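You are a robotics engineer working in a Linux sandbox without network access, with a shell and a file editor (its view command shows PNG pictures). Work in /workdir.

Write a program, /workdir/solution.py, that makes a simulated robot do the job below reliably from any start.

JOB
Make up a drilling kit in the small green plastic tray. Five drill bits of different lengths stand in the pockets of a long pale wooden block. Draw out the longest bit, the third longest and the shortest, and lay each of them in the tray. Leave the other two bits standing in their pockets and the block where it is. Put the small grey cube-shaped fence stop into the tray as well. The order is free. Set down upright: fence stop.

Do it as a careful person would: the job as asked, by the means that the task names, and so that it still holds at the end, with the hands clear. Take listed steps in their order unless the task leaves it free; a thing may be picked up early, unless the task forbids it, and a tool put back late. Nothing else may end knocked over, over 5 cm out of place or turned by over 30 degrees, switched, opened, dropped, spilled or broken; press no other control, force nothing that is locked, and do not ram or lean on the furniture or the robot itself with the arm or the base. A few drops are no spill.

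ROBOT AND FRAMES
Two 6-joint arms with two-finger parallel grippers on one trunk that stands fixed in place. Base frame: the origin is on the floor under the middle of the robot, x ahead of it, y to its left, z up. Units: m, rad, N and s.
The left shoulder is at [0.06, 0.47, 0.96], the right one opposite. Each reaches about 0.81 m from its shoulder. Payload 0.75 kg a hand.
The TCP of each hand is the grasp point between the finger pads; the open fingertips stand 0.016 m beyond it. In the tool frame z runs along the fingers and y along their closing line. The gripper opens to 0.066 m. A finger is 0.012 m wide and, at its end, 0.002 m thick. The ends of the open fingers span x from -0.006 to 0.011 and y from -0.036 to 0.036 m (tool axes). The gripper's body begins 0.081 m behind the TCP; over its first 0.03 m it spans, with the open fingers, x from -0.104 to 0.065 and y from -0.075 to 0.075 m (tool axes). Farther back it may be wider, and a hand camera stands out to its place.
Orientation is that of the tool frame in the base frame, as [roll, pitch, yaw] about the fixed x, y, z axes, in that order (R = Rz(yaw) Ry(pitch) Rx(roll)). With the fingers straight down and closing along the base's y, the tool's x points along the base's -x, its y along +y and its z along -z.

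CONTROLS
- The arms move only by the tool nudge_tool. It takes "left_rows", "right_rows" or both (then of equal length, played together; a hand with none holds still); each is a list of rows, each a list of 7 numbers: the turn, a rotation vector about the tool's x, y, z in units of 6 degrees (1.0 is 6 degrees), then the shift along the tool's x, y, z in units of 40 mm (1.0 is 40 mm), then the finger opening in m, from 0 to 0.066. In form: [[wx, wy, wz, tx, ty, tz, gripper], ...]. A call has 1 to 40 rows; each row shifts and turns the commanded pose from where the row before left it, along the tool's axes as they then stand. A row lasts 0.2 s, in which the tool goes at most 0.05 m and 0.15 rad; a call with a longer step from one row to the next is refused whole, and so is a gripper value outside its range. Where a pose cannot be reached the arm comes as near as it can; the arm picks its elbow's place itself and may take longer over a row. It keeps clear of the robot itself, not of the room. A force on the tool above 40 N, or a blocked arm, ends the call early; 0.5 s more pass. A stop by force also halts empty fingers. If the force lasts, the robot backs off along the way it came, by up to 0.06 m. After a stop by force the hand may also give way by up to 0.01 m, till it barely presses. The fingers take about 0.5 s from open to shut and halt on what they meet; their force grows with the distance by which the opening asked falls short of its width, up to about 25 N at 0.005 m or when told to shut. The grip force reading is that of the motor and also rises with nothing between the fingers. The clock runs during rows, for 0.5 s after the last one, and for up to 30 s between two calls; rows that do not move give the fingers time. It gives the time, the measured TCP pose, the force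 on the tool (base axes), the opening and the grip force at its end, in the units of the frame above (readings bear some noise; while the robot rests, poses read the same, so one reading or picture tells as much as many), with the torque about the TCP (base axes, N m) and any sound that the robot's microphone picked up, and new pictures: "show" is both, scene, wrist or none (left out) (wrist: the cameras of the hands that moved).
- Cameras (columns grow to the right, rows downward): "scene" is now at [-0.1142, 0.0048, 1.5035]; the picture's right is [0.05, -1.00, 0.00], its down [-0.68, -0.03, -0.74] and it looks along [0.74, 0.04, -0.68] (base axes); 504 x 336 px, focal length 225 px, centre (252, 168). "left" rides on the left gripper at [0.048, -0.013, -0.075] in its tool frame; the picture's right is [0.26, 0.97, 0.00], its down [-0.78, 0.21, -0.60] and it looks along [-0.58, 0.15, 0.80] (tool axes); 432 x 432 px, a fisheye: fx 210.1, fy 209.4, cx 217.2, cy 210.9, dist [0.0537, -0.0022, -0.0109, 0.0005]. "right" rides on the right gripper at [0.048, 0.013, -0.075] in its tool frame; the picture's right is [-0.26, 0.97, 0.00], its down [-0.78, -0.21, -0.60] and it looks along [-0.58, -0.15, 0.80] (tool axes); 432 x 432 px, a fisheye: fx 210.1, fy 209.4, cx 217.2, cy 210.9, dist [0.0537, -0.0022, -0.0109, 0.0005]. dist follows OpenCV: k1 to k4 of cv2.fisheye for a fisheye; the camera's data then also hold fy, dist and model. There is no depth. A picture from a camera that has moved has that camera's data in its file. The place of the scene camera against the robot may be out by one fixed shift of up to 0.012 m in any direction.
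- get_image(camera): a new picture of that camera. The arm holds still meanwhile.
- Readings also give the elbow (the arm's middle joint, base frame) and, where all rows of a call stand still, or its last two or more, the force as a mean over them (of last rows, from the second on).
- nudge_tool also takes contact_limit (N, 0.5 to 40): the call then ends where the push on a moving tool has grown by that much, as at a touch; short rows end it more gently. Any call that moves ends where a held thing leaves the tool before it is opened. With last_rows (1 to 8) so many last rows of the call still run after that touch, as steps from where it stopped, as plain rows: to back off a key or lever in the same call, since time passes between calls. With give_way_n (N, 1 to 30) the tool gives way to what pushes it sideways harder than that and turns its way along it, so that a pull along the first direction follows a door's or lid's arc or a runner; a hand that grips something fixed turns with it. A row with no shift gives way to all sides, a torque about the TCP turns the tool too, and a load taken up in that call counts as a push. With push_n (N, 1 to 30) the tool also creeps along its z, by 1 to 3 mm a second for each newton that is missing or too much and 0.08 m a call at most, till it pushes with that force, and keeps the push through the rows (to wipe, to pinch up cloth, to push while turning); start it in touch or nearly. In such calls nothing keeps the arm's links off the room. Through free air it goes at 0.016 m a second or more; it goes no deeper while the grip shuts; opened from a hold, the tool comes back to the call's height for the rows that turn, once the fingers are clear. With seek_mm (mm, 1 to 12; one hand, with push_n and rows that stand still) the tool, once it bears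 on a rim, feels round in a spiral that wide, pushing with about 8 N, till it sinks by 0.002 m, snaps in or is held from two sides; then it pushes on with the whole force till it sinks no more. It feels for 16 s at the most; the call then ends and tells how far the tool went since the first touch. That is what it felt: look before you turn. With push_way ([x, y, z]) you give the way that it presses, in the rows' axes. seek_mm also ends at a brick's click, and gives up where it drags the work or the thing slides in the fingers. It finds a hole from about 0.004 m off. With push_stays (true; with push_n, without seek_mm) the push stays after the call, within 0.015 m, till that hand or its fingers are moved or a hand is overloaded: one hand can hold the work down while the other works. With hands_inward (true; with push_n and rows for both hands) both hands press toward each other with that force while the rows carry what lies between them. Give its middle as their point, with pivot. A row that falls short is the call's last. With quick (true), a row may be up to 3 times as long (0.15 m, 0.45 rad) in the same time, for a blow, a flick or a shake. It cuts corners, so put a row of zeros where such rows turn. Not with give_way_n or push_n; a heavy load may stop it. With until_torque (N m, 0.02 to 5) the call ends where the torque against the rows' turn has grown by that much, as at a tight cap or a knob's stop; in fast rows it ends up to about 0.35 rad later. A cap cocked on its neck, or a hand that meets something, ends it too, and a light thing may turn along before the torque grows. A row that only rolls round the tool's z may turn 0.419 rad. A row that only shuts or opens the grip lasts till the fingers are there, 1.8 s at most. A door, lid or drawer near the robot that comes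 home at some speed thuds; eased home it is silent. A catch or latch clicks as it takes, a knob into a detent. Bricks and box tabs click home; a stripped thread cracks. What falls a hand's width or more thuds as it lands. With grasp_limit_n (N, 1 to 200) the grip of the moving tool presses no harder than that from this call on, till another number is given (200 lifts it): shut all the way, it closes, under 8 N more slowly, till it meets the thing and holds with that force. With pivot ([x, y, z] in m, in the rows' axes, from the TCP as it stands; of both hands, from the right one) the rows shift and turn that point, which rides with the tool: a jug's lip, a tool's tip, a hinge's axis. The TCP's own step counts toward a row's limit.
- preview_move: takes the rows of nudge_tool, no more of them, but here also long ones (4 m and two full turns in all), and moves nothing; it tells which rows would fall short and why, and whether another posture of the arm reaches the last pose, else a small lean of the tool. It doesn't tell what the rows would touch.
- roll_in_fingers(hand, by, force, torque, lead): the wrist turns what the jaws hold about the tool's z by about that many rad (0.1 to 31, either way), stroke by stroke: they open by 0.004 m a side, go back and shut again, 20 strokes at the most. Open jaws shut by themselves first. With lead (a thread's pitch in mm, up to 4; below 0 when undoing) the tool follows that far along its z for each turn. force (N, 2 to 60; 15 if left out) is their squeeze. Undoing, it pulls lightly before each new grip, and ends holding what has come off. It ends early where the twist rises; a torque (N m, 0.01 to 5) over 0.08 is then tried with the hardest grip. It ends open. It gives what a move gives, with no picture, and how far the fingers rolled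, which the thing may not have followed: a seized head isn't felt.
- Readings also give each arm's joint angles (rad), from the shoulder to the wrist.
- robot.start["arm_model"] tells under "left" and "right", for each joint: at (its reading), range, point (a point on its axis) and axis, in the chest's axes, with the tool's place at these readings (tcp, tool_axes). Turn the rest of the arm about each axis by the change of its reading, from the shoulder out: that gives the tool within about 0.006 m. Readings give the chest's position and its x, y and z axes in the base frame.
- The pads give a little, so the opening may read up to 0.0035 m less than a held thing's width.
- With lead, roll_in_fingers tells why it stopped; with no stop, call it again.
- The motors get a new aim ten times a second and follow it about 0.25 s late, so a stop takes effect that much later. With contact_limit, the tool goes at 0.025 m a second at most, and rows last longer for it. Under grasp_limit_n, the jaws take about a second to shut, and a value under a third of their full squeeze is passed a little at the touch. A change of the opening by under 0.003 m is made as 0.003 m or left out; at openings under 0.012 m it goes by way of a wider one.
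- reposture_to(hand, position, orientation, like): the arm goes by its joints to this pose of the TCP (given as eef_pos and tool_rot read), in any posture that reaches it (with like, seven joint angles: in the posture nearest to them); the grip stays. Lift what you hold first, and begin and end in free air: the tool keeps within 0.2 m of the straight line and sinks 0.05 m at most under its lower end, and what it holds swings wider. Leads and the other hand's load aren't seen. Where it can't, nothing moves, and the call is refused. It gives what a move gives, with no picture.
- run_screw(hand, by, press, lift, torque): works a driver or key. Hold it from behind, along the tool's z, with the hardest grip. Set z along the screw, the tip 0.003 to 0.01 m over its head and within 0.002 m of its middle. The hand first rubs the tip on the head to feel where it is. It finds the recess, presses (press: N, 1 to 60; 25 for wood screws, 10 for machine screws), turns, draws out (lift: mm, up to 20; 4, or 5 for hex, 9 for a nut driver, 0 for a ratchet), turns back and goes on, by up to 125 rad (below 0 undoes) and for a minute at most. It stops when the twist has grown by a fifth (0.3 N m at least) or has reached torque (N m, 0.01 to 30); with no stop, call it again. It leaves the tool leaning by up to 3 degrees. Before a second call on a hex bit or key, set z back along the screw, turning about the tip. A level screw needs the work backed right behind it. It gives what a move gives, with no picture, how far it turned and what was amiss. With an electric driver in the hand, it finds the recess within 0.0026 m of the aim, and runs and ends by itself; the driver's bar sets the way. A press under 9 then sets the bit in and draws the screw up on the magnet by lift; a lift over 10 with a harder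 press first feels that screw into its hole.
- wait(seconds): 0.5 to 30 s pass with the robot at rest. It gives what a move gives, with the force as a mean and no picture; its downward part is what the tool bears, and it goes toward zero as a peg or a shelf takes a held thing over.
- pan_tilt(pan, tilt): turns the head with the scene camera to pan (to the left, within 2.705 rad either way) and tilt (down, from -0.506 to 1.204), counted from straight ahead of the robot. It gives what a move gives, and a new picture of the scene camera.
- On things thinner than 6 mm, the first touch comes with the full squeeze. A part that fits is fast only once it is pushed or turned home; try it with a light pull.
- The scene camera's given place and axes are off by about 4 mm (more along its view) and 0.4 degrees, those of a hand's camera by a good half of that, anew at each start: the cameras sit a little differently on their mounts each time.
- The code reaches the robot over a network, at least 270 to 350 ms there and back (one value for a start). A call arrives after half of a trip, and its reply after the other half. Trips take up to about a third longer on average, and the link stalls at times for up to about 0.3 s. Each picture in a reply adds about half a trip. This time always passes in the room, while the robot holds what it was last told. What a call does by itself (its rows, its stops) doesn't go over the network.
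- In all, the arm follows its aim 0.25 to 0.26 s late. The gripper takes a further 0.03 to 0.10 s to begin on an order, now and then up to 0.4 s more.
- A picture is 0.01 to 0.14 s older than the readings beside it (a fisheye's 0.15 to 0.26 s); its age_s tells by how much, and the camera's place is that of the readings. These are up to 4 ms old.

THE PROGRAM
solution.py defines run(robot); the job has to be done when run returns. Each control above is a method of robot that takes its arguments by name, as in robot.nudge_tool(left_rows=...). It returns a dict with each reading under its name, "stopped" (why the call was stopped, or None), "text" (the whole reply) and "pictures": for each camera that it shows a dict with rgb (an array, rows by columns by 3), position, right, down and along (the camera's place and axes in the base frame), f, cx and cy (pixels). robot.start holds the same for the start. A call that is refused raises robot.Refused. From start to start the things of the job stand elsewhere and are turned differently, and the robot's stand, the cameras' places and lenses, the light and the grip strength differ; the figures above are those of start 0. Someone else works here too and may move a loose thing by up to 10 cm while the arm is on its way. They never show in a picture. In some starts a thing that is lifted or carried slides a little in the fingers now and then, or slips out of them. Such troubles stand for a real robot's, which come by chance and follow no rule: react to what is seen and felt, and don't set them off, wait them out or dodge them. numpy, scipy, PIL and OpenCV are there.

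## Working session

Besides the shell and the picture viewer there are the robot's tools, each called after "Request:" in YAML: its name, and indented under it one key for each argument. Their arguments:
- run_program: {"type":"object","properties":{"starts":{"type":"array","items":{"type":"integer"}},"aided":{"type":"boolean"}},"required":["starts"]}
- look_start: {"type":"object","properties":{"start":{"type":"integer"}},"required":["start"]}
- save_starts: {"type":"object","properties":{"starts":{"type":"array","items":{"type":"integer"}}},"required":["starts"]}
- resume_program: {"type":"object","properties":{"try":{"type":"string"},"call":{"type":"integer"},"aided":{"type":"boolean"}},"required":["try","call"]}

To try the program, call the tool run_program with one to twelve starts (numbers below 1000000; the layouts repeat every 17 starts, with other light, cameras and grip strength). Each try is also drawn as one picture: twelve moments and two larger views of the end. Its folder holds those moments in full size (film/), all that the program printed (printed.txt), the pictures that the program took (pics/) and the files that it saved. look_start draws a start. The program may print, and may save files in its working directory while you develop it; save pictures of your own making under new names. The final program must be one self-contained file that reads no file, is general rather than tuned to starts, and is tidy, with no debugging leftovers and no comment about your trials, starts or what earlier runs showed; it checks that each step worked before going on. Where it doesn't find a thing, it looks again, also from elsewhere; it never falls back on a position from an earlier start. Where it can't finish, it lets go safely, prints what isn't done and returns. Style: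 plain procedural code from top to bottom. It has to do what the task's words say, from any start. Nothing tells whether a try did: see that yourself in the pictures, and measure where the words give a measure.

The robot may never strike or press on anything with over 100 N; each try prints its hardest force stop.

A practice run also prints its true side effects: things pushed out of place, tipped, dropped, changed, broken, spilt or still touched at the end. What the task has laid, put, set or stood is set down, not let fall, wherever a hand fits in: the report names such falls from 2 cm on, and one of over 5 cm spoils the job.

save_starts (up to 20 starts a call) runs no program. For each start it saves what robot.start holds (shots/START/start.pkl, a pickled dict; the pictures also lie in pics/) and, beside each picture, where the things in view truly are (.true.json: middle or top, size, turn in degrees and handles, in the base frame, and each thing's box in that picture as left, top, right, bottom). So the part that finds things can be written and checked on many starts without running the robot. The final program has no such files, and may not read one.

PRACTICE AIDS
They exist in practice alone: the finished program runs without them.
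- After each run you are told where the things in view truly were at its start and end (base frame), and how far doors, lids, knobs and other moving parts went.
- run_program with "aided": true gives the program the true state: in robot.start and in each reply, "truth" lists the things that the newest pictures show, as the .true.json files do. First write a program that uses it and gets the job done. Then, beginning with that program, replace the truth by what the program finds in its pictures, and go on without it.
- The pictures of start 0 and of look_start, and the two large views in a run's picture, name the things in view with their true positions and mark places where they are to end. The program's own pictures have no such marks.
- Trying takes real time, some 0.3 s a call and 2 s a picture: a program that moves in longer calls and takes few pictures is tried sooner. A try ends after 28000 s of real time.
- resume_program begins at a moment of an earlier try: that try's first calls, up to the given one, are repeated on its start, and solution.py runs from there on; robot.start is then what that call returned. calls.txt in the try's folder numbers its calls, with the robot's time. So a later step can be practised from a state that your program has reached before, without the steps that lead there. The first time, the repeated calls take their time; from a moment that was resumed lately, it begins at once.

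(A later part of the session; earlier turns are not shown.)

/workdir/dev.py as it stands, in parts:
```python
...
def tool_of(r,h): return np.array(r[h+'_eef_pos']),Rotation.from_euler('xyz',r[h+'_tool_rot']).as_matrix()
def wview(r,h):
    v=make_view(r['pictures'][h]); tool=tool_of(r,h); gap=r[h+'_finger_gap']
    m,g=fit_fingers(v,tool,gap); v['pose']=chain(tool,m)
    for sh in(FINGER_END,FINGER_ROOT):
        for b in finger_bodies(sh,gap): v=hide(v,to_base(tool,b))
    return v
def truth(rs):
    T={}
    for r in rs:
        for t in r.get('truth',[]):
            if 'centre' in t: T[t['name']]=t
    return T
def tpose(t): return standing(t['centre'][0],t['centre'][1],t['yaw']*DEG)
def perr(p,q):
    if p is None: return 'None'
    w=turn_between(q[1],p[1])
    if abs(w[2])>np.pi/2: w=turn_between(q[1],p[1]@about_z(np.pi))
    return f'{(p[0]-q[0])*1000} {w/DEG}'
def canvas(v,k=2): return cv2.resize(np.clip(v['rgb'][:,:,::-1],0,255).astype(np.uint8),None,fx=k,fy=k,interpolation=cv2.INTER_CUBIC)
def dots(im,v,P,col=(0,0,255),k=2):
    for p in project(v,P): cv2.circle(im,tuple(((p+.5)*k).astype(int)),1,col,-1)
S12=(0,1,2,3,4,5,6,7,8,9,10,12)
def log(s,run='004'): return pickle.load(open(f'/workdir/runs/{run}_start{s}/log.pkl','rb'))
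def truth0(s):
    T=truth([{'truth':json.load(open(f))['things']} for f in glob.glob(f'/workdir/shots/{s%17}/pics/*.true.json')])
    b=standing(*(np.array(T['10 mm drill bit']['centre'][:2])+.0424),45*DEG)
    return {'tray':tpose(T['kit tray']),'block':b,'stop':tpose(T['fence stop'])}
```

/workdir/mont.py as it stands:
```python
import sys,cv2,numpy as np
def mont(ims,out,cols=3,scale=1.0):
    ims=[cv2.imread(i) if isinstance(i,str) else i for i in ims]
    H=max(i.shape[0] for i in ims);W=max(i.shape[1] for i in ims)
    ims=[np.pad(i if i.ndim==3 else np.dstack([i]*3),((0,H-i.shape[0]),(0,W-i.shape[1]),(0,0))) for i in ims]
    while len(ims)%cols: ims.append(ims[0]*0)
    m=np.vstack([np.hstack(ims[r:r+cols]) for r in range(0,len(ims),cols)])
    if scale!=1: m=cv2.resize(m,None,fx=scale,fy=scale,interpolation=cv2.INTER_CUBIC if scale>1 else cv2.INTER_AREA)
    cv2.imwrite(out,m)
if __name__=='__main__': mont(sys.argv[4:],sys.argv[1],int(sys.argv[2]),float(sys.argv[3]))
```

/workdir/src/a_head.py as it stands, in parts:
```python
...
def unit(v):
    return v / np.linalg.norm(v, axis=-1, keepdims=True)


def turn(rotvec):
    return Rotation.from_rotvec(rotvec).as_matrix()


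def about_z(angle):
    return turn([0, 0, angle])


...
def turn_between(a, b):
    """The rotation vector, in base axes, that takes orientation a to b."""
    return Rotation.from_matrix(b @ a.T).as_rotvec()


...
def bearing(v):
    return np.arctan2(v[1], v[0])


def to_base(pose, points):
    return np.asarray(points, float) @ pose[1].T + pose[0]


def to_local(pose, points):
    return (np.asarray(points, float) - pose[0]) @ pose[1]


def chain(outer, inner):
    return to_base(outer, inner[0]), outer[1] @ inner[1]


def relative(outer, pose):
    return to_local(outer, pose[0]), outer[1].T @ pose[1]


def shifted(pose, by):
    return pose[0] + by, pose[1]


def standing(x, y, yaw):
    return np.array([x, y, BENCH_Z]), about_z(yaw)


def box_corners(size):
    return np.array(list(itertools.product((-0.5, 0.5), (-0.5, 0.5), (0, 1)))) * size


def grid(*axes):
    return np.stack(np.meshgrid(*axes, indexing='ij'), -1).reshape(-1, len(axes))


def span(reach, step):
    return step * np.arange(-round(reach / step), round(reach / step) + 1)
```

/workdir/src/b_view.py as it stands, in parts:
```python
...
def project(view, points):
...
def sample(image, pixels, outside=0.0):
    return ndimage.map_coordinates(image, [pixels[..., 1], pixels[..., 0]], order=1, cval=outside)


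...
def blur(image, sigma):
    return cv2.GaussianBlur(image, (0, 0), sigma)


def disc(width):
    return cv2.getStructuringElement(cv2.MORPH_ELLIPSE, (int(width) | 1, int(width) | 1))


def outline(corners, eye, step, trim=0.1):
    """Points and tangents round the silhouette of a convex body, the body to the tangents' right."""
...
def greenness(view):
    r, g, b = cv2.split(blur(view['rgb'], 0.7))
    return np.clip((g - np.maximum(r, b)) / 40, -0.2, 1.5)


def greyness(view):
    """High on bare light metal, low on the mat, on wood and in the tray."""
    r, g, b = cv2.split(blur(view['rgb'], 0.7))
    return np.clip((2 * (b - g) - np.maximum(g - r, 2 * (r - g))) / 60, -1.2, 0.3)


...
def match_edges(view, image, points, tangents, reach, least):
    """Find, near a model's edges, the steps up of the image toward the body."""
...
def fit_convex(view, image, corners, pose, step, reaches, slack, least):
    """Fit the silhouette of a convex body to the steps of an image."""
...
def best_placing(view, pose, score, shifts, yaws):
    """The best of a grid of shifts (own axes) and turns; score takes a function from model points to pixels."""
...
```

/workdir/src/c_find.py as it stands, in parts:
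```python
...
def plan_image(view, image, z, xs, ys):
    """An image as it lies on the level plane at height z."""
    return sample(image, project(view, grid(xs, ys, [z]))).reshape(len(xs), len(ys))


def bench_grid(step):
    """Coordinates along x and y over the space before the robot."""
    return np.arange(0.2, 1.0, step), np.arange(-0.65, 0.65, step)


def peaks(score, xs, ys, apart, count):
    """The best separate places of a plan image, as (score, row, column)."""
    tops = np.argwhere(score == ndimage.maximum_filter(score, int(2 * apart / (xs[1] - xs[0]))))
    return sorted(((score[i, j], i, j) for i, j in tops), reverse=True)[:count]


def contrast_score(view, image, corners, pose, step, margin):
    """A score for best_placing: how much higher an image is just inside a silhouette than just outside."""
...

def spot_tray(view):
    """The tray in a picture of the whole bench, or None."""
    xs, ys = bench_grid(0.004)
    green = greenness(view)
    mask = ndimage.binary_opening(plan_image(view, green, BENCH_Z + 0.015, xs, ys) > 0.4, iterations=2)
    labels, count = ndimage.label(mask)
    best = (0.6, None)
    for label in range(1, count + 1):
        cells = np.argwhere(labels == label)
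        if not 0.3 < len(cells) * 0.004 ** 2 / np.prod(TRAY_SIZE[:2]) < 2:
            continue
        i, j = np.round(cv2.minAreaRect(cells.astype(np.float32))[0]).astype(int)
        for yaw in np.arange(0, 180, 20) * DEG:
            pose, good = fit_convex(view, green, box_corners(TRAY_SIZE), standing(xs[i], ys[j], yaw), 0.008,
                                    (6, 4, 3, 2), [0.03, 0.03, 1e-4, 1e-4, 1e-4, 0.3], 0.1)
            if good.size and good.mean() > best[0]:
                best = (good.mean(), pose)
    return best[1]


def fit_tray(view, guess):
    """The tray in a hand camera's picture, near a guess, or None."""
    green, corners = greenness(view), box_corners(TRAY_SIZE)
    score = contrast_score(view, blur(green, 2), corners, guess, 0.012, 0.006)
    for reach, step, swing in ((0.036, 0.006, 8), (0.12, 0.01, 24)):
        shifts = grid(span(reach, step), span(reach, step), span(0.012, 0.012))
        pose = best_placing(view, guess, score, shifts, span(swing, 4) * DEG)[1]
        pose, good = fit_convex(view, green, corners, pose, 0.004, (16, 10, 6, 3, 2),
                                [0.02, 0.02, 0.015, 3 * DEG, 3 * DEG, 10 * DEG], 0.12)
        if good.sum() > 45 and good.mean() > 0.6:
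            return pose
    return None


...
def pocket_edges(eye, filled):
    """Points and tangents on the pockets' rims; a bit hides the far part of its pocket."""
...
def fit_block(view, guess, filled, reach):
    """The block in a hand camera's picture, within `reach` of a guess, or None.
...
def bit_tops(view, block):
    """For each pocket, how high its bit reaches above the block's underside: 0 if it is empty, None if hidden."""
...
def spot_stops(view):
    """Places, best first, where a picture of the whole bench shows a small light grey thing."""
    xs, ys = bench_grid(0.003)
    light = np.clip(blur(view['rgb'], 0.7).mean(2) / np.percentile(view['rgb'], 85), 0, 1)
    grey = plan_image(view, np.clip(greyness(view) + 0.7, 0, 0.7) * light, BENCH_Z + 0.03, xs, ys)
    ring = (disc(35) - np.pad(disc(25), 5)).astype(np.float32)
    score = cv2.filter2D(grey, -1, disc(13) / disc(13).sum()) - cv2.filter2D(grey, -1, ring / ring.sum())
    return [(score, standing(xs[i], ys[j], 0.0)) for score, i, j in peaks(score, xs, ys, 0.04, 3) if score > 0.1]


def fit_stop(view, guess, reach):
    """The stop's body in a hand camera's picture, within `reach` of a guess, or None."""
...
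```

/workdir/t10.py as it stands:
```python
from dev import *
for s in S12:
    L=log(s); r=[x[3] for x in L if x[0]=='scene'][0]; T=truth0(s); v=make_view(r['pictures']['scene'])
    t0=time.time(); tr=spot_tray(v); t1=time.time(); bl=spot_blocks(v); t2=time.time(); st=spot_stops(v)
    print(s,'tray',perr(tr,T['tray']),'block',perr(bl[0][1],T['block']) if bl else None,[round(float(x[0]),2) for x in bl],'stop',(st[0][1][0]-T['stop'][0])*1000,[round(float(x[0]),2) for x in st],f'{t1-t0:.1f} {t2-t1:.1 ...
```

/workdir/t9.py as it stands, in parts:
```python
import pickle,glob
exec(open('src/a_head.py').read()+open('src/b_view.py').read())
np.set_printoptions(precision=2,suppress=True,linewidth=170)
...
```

View /workdir/my/m.png

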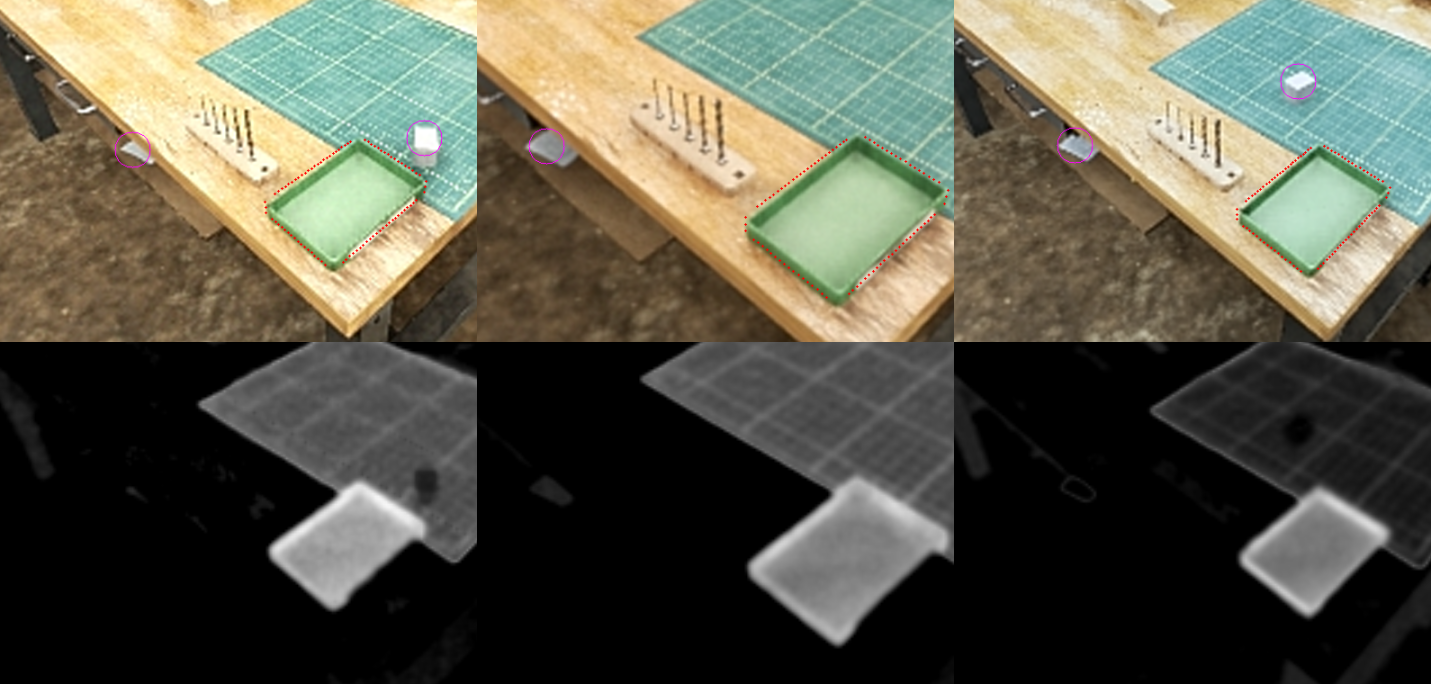

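```bash
cd /workdir; python3 - <<'EOF'
s=open('src/c_find.py').read()
a=s.index('def spot_tray'); b=s.index('def fit_tray')
s=s[:a]+'''def spot_tray(view):
    """The tray in a picture of the whole bench, or None."""
    xs, ys = bench_grid(0.004)
    green = np.maximum(greenness(view), 0)
    patch = cv2.filter2D(plan_image(view, green, BENCH_Z + 0.015, xs, ys), -1, disc(33) / disc(33).sum())
    _, i, j = peaks(patch, xs, ys, 0.1, 1)[0]
    placings = []
    for yaw in np.arange(0, 180, 3) * DEG:
        pose = standing(xs[i], ys[j], yaw)
        score = contrast_score(view, green, box_corners(TRAY_SIZE), pose, 0.012, 0.008)
        placings.append(best_placing(view, pose, score, grid(span(0.045, 0.003), span(0.024, 0.003), [0]), [0]))
    mark, pose = max(placings, key=lambda placing: placing[0])
    return pose if mark > 0.3 else None


'''+s[b:]
s=s.replace("score = contrast_score(view, blur(green, 2), corners, guess, 0.012, 0.006)","score = contrast_score(view, blur(np.maximum(green, 0), 2), corners, guess, 0.012, 0.006)")
s=s.replace('''    score = cv2.filter2D(grey, -1, disc(13) / disc(13).sum()) - cv2.filter2D(grey, -1, ring / ring.sum())
''','''    on_bench = cv2.filter2D(plan_image(view, (light > 0.6).astype(np.float32), BENCH_Z + 0.03, xs, ys), -1,
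                            ring / ring.sum())
    score = cv2.filter2D(grey, -1, disc(13) / disc(13).sum()) - cv2.filter2D(grey, -1, ring / ring.sum())
    score *= on_bench
''')
s=s.replace('''        if good.sum() > 45 and good.mean() > 0.6:
            return pose
    return None''','''        if good.sum() > 45 and good.mean() > 0.6:
            break
    return pose, good''')
open('src/c_find.py','w').write(s)
s=open('src/b_view.py').read()
s=s.replace("/ 40, -0.2, 1.5)","/ 40, -1.5, 1.5)")
open('src/b_view.py','w').write(s)
EOF
python3 t10.py | cut -d'b' -f1,2 | sed 's/block.*stop/stop/'
cat > t12.py <<'EOF'
from dev import *
rng=np.random.default_rng(0)
o=[]
for s in S12:
    L=log(s); T=truth0(s); out=[]
    for t,h,a,r in L:
        if t in('survey','pre'):
            v=wview(r,h); t0=time.time()
            if t=='survey':
                g=shifted(T['block'],[*rng.uniform(-.015,.015,2),0]); p,good=fit_block(v,g,None,0.042); tops=bit_tops(v,p); 
                filled=[i for i,x in enumerate(tops) if x!=0]
                p2,good2=fit_block(v,p,filled,0.003); tops=bit_tops(v,p2)
                print(s,perr(p,T['block']),f'{good.mean():.2f}','|',perr(p2,T['block']),f'{good2.mean():.2f}',[None if x is None else round(x*1000) for x in tops],f'{time.time()-t0:.1f}s')
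                p=p2
            else:
                p,good=fit_block(v,p,[1,2,3,4,5],0.012); print('    pre',perr(p,T['block']),f'{good.mean():.2f}')
            if s in(0,8):
                im=canvas(v,3); dots(im,v,to_base(p,pocket_edges(np.array([0,1,0]),[])[0]),k=3)
                dots(im,v,to_base(p,[[x,0,z] for x,z in zip(POCKETS_X,tops) if z]),(255,255,0),k=3)
                dots(im,v,to_base(p,grid(POCKETS_X[1:6],[0],np.arange(.03,.08,.005))),(0,255,0),k=3); o.append(im[60:660,250:1100])
mont(o,'my/m.png',2,0.85)
EOF
python3 t12.py
```

```text
0 tray [23.9 -7.4  0. ] [ 0.  0. -0.] stop [20. -2.  0.] [0.48, 0.11] 0.9 1.2
1 tray [3.9 0.6 0. ] [ 0.  0. -0.] stop [-4.  6.  0.] [0.59, 0.22, 0.12] 0.9 1.0
2 tray [10.8 -0.5  0. ] [ 0.  0. -0.] stop [17. -1.  0.] [0.57, 0.15, 0.11] 0.6 1.0
3 tray [19.7 -2.7  0. ] [ 0.  0. -0.] stop [21.  4.  0.] [0.54] 0.9 0.9
4 tray [-0.9  3.5  0. ] [ 0.  0. -0.] stop [2. 4. 0.] [0.59, 0.2] 0.5 0.9
5 tray [ 18.5 -13.8   0. ] [0. 0. 3.] stop [-14.   9.   0.] [0.36, 0.15] 0.5 0.8
6 tray [10.9  0.6  0. ] [ 0.  0. -0.] stop [13. -2.  0.] [0.57] 0.5 0.8
7 tray [ 8.3 -4.7  0. ] [0. 0. 3.] stop [15. -6.  0.] [0.57, 0.22] 0.5 0.8
8 tray [  7.1 -10.3   0. ] [ 0.  0. -0.] stop [ 7. -7.  0.] [0.58, 0.17, 0.11] 0.5 0.7
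9 tray [ 5.1 -9.3  0. ] [ 0.  0. -0.] stop [ 10. -13.   0.] [0.62, 0.1] 0.5 0.9
10 tray [20.9 -7.4  0. ] [ 0.  0. -0.] stop [ 33. -10.   0.] [0.43, 0.1] 0.5 0.8
12 tray [  8.8 -18.5   0. ] [ 0.  0. -0.] stop [  4. -13.   0.] [0.59, 0.23, 0.18] 0.5 0.9
0 [3.5 0.4 0.2] [ 0.8 -0.5 -0.6] 1.00 | [3.4 0.6 0.3] [ 1.  -0.5 -0.4] 0.93 [0, None, 111, 99, 92, 87, 0] 0.7s
    pre [ 3.4  1.7 -0.2] [ 1.2 -0.3 -0.4] 0.92
1 [ -9.2   1.3 -10.9] [-3.3  3.5  5.9] 0.98 | [ -9.6   1.4 -11. ] [-3.7  5.1  4.6] 0.98 [0, None, 113, 100, 94, 88, 0] 0.8s
    pre [-17.2  12.1 -19.4] [-2.1  4.5  4.9] 0.33
2 [-0.9  4.6 -8.1] [ 1.8 -1.2 -5.7] 1.00 | [-0.9  4.8 -8.4] [ 2.9 -1.1 -5. ] 0.99 [0, 124, 112, 100, 94, 88, 0] 0.7s
    pre [-1.1  0.4 -6.6] [ 2.9 -0.8 -5.3] 0.94
3 [ -1.9   3.2 -14. ] [ 2.3 -2.1 -6.2] 0.94 | [ -2.2   3.9 -13.5] [ 4.1 -3.1 -4.3] 0.86 [0, 125, 113, 100, 95, 89, 0] 0.6s
    pre [-14.9   2.4 -27.2] [ 4.7 -2.6 -6.6] 0.31
4 [ 0.   2.3 -3.3] [ 1.1 -0.7 -1.6] 1.00 | [-0.1  2.4 -3.3] [ 1.6 -0.8 -1.1] 0.99 [0, None, 112, 100, 93, 87, 0] 0.7s
    pre [-1.8  0.6 -3.3] [ 1.5 -0.6 -1.7] 0.98
5 [-2.8  0.2 -7.5] [ 0.6 -0.  -1. ] 1.00 | [-3.1  0.5 -7.4] [ 1.2  0.2 -0.8] 0.97 [0, None, 112, 100, 94, 88, 0] 0.8s
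    pre [-4.1 -2.5 -5.7] [ 1.4  0.6 -1.3] 0.96
6 [-1.5  7.5 -8.4] [ 1.1 -0.7 -3. ] 1.00 | [-1.6  7.8 -8.4] [ 2.  -0.5 -2.5] 1.00 [0, 124, 112, 100, 94, 87, 0] 0.7s
    pre [-3.   4.3 -5.9] [ 1.9 -0.1 -3.1] 0.99
7 [ 1.3  0.6 -1.9] [ 0.7 -0.2  1.2] 1.00 | [ 1.2  0.7 -1.9] [ 1.2 -0.5  1.8] 0.97 [0, None, 111, 98, 93, 86, 0] 0.7s
    pre [-4.7 -1.1  0.8] [ 1.1 -0.   1. ] 0.93
8 [-0.4  1.5 -3.8] [-0.4  0.9  0.8] 1.00 | [-0.6  1.7 -3.7] [-0.2  1.2  0.8] 0.93 [0, None, 111, 99, 93, 87, 0] 0.7s
    pre [ 1.4  1.9 -1.8] [0.1 1.2 1. ] 0.94
9 [-0.5 -0.1  1. ] [-1.6  1.7  2.9] 0.98 | [-0.7  0.1  1.2] [-1.8  2.1  2.4] 0.98 [0, None, 111, 98, 93, 87, 0] 0.7s
    pre [2.8 5.2 0.1] [-1.8  2.1  2.5] 0.97
10 [ 1.7 -3.1  6.5] [-2.1  1.6  4.7] 1.00 | [ 1.7 -3.1  6.7] [-2.7  1.6  4.1] 0.99 [0, None, 111, 99, 93, 87, 0] 0.6s
    pre [1.7 1.5 4.8] [-3.   1.4  4.1] 0.97
12 [ 1.9 -1.6 -2.5] [ 1.7 -1.8 -2.6] 1.00 | [ 1.7 -1.3 -2.2] [ 2.4 -2.4 -1.6] 0.95 [0, None, 111, 99, 94, 87, 0] 0.4s
    pre [ -2.6 -10.3   2.7] [ 2.1 -2.  -2.9] 0.84
```

View /workdir/my/m.png

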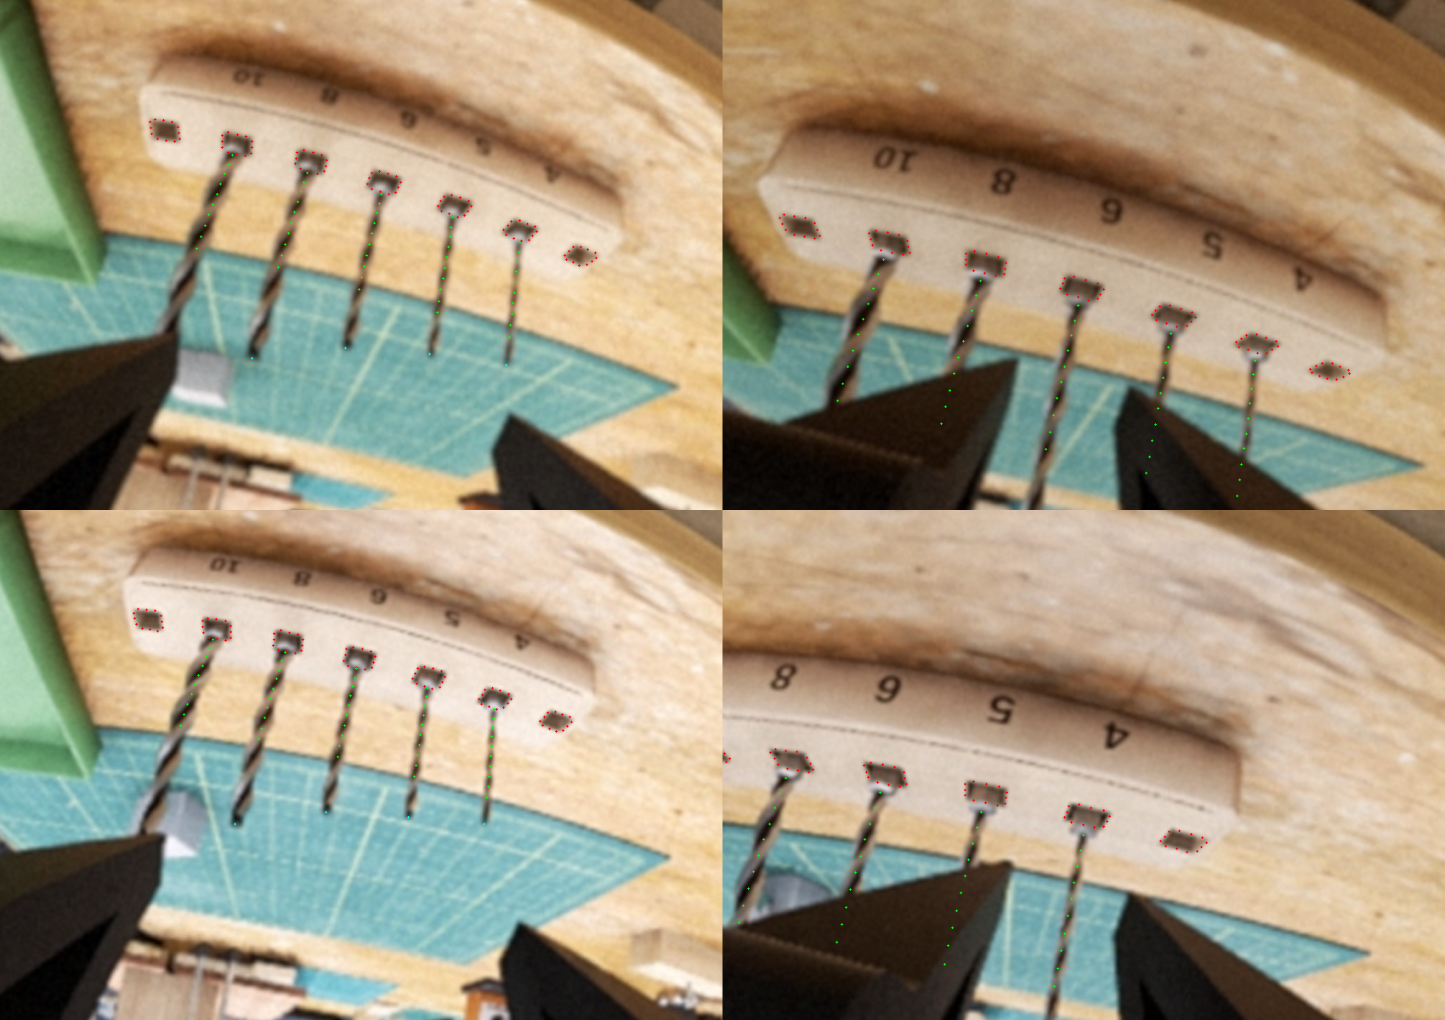

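```bash
cd /workdir; cat > t13.py <<'EOF'
from dev import *
rng=np.random.default_rng(0)
def herr(tool,fit,true):
    w=turn_between(fit[1],true[1])
    if abs(w[2])>np.pi/2: fit=(fit[0],fit[1]@about_z(np.pi)); w=turn_between(fit[1],true[1])
    tt=chain(true,relative(fit,tool)); z=tool[1][:,2]; y=unit(np.cross(UP,z)); 
    return f'dp{(tt[0]-tool[0])*1000} roll {w@z/DEG:4.1f} pitch {w@y/DEG:4.1f} side {w@np.cross(y,z)/DEG:4.1f}'
o=[]
for s in S12:
    L=log(s); T=truth0(s); print(s)
    for t,h,a,r in L:
        if t=='survey':
            v=wview(r,h); p,good=fit_block(v,T['block'],None,0.03); p,good=fit_block(v,p,[1,2,3,4,5],0.003); print('   block  ',herr(tool_of(r,h),p,T['block']))
        if t in('tray','traylow','rtray'):
            v=wview(r,h); p,good=fit_tray(v,shifted(T['tray'],[*rng.uniform(-.015,.015,2),0])); print(f'   {t:7s}',herr(tool_of(r,h),p,T['tray']),len(good),f'{good.mean():.2f}')
            if s in(3,):
                im=canvas(v,2); dots(im,v,outline(to_base(p,box_corners(TRAY_SIZE)),v['pose'][0],.004)[0]); o.append(im[:600,60:800])
        if t in('stop','stopnear'):
            v=wview(r,h); tt=truth([r]).get('fence stop'); t0=time.time()
            p,good=fit_stop(v,T['stop'],.12); print(f'   {t:7s}',herr(tool_of(r,h),p,tpose(tt)) if tt else '',len(good),f'{good.mean():.2f} {time.time()-t0:.1f}s')
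            if s in(3,8) and len(o)<6:
                im=canvas(v,4); dots(im,v,outline(to_base(p,box_corners(STOP_SIZE)),v['pose'][0],.002)[0],k=4); c=(project(v,p[0]+[0,0,.02])*4).astype(int); o.append(im[max(0,c[1]-300):c[1]+300,max(0,c[0]-370):c[0]+370])
mont(o,'my/m.png',3,0.65)
EOF
python3 t13.py | head -56
```

```text
0
   block   dp[-2.4  1.8 -0.8] roll -1.0 pitch -0.4 side  0.5
   tray    dp[ 1.9 -0.   5.7] roll -1.3 pitch  1.7 side -0.2 108 1.00
   traylow dp[ 0.4 -0.5  5.1] roll -1.0 pitch  1.8 side -0.6 113 1.00
   stop    dp[ 3.1  1.5 -3. ] roll  0.5 pitch -2.0 side  0.7 162 0.84 0.3s
   stopnear dp[-57.6  46.   -6.4] roll 29.4 pitch -1.4 side 28.5 114 0.73 0.3s
   rtray   dp[-0.9  1.9  5.3] roll  2.2 pitch -1.3 side -0.7 100 1.00
1
   block   dp[-1.8 -8.1  9.4] roll  7.6 pitch -1.1 side -1.1
   tray    dp[ -4.3 -14.7   7.8] roll  6.9 pitch -1.1 side  0.1 99 1.00
   traylow dp[ -9.8 -14.3   4.4] roll  7.5 pitch -2.0 side -0.4 108 0.99
   stop    dp[  4.2  -0.9 -11.8] roll -0.2 pitch -0.2 side  1.9 162 0.88 0.3s
   stopnear dp[  6.  -27.8  -9.4] roll -2.1 pitch -0.2 side  2.0 140 0.95 0.3s
   rtray   dp[-1.3 -3.4 -1.2] roll  1.4 pitch  0.7 side  0.3 104 0.97
2
   block   dp[-0.2 -1.1  6.9] roll -5.6 pitch -1.3 side -1.6
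   tray    dp[-2.3 -8.7  8.1] roll -5.3 pitch -0.9 side -0.8 107 0.99
   traylow dp[-3.1 -7.   8. ] roll -5.3 pitch -1.2 side -0.4 113 0.99
   stop    dp[ 12.  -11.4  -3.8] roll -11.3 pitch -0.1 side -5.4 162 0.87 0.2s
   stopnear dp[-49.4 -79.   -0.5] roll -10.7 pitch -0.0 side -5.8 162 0.66 0.2s
   rtray   dp[-2.9  5.8 -0.9] roll -8.0 pitch -0.4 side  3.9 104 0.95
3
   block   dp[ 7.5  6.3 11.2] roll -6.7 pitch -1.0 side  0.6
   tray    dp[3.  4.3 7.9] roll -6.1 pitch  1.5 side  2.2 111 1.00
   traylow dp[5.4 7.6 7.2] roll -6.8 pitch  1.6 side  1.2 115 1.00
   stop    dp[ 1.9  1.4 -4.5] roll  3.3 pitch -1.4 side -0.1 162 0.78 0.2s
   stopnear dp[  6.   -1.7 -12.8] roll  2.7 pitch -0.6 side -1.0 162 0.82 0.2s
   rtray   dp[-3.8  3.6  4.7] roll  3.5 pitch -1.1 side  0.3 95 0.96
4
   block   dp[1.5 1.1 2.8] roll -2.0 pitch -0.6 side  0.4
   tray    dp[ 1.1 -1.2  1.9] roll -1.8 pitch  1.2 side  0.2 106 1.00
   traylow dp[ 1.3 -0.3  1. ] roll -1.8 pitch  1.2 side -0.1 112 1.00
   stop    dp[ 4.8 -0.9 -4.9] roll -4.5 pitch -0.3 side -0.9 162 0.84 0.2s
   stopnear dp[12.9  2.4 -4.8] roll -3.9 pitch -2.4 side -1.6 162 0.80 0.2s
   rtray   dp[-0.7  2.4  0.4] roll -4.3 pitch -1.0 side  0.4 104 1.00
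5
   block   dp[1.8 2.4 5.9] roll -1.1 pitch -1.0 side -0.0
   tray    dp[ 0.9 -3.5  2.5] roll -0.7 pitch  0.5 side  1.0 104 1.00
   traylow dp[-0.1 -1.9  2.2] roll -0.9 pitch  0.3 side  0.6 112 0.98
   stop    dp[-2.4 -2.5 -3.1] roll  1.2 pitch -1.3 side  0.0 162 0.99 0.2s
   stopnear dp[-5.9 -0.6 -5.1] roll  3.3 pitch -2.4 side  3.2 162 0.93 0.2s
   rtray   dp[-1.8  2.6  0.6] roll  2.4 pitch -0.4 side  1.3 88 0.99
6
   block   dp[ 0.8 -4.3  7.1] roll -3.0 pitch -1.0 side -0.6
   tray    dp[ -3.5 -11.1   1.6] roll -3.0 pitch -0.6 side  0.2 106 1.00
   traylow dp[-4.5 -9.8  0.6] roll -3.0 pitch -0.8 side  0.3 113 0.99
   stop    dp[13.   9.5  1.3] roll -4.1 pitch -1.2 side -2.4 162 0.91 0.2s
   stopnear dp[-11.  -26.2  -0.6] roll -0.5 pitch -5.4 side  2.1 162 0.86 0.2s
   rtray   dp[-4.5 11.   6.7] roll -2.1 pitch -3.6 side  0.2 101 0.99
7
   block   dp[2.1 5.1 1.1] roll  0.4 pitch -0.5 side  2.1
   tray    dp[ 4.1  3.9 -2.1] roll  0.9 pitch  2.4 side  1.8 108 0.99
   traylow dp[ 4.4  4.4 -2.4] roll  0.6 pitch  2.4 side  1.1 114 1.00
   stop    dp[-0.6 -6.9 -7.4] roll -5.0 pitch -1.5 side -1.3 162 0.83 0.2s
   stopnear dp[-4.  -1.2 -1.5] roll -5.4 pitch  3.1 side  0.1 162 1.00 0.2s
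   rtray   dp[ 0.8  0.1 -1. ] roll -5.2 pitch  0.3 side -0.1 105 1.00
```

View /workdir/my/m.png

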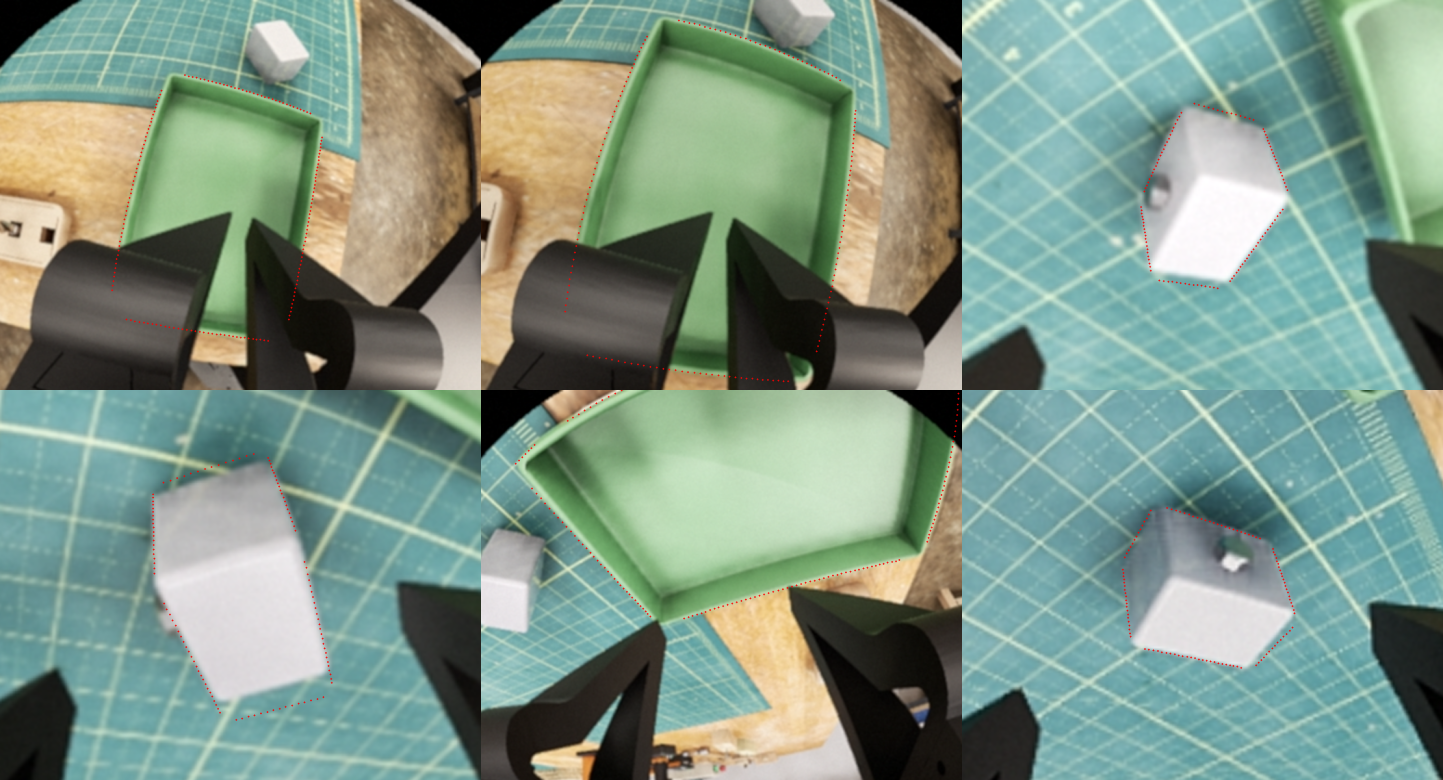

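```bash
cd /workdir; cat > t14.py <<'EOF'
from dev import *
import dev
from scipy.optimize import least_squares
np.set_printoptions(precision=2)
V=[]
for s in S12:
    L=log(s); T=truth0(s)
    for t,h,a,r in L:
        if t in('stop','stopnear'):
            v=wview(r,h); p,good=fit_stop(v,T['stop'],.12)
            if good.mean()>.75 and len(good)>150: V.append([v,p,greyness(v)])
print(len(V))
size=STOP_SIZE.copy()
for it in range(4):
    obs=[]
    for e in V:
        v,p,g=e; p,good=fit_convex(v,g,box_corners(size),p,0.0015,(5,3,2),[.015]*3+[5*DEG]*3,0.08); e[1]=p
        pts,tg=outline(box_corners(size),to_local(p,v['pose'][0]),0.003,0.2)
        obs.append((v,p,pts/size,*match_edges(v,g,to_base(p,pts),tg@p[1].T,4,0.08)))
    def res(x):
        sz=np.r_[x[:2],42]/1000; o=[]
        for i,(v,p,u,f,n,w) in enumerate(obs):
            d=x[2+6*i:8+6*i]; q=(p[0]+d[:3]/1000,turn(d[3:]*DEG)@p[1])
            o.append(((project(v,to_base(q,u*sz))-f)*n).sum(1)*w); o.append(turn_between(np.eye(3),q[1]@about_z(-bearing(q[1][:,0])))[:2]/DEG/3)
        return np.concatenate(o)
    x=least_squares(res,np.r_[size[:2]*1000,np.zeros(6*len(V))],loss='soft_l1',max_nfev=8).x; size=np.r_[x[:2],42]/1000
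    print(size*1000,np.std(res(x)),np.mean([e[1][0][2] for e in V]))
o=[]
for v,p,g in V[:12]:
    # face-on rectified views of both wide faces
    side=np.sign(to_local(p,v['pose'][0])[1]); P=grid(span(.035,.00025),[side*size[1]/2],np.arange(.05,-.01,-.00025))
    px=project(v,to_base(p,P)); im=np.dstack([sample(v['rgb'][...,c],px).reshape(281,-1).T for c in(2,1,0)]).astype(np.uint8).copy()
    cv2.rectangle(im,(int(140-size[0]*2000),32),(int(140+size[0]*2000),200),(0,0,255)); o.append(im)
mont(o,'my/m.png',6,0.85)
EOF
python3 t14.py
```

```text
18
[48.77 32.45 42.  ] 0.6283782056755514 0.8649874886011004
[49.25 33.6  42.  ] 0.6119410806034709 0.8621704182893012
[49.74 34.26 42.  ] 0.5156175202513856 0.860208892037361
[49.8 34.3 42. ] 0.5249678826902077 0.8588615222004217
```

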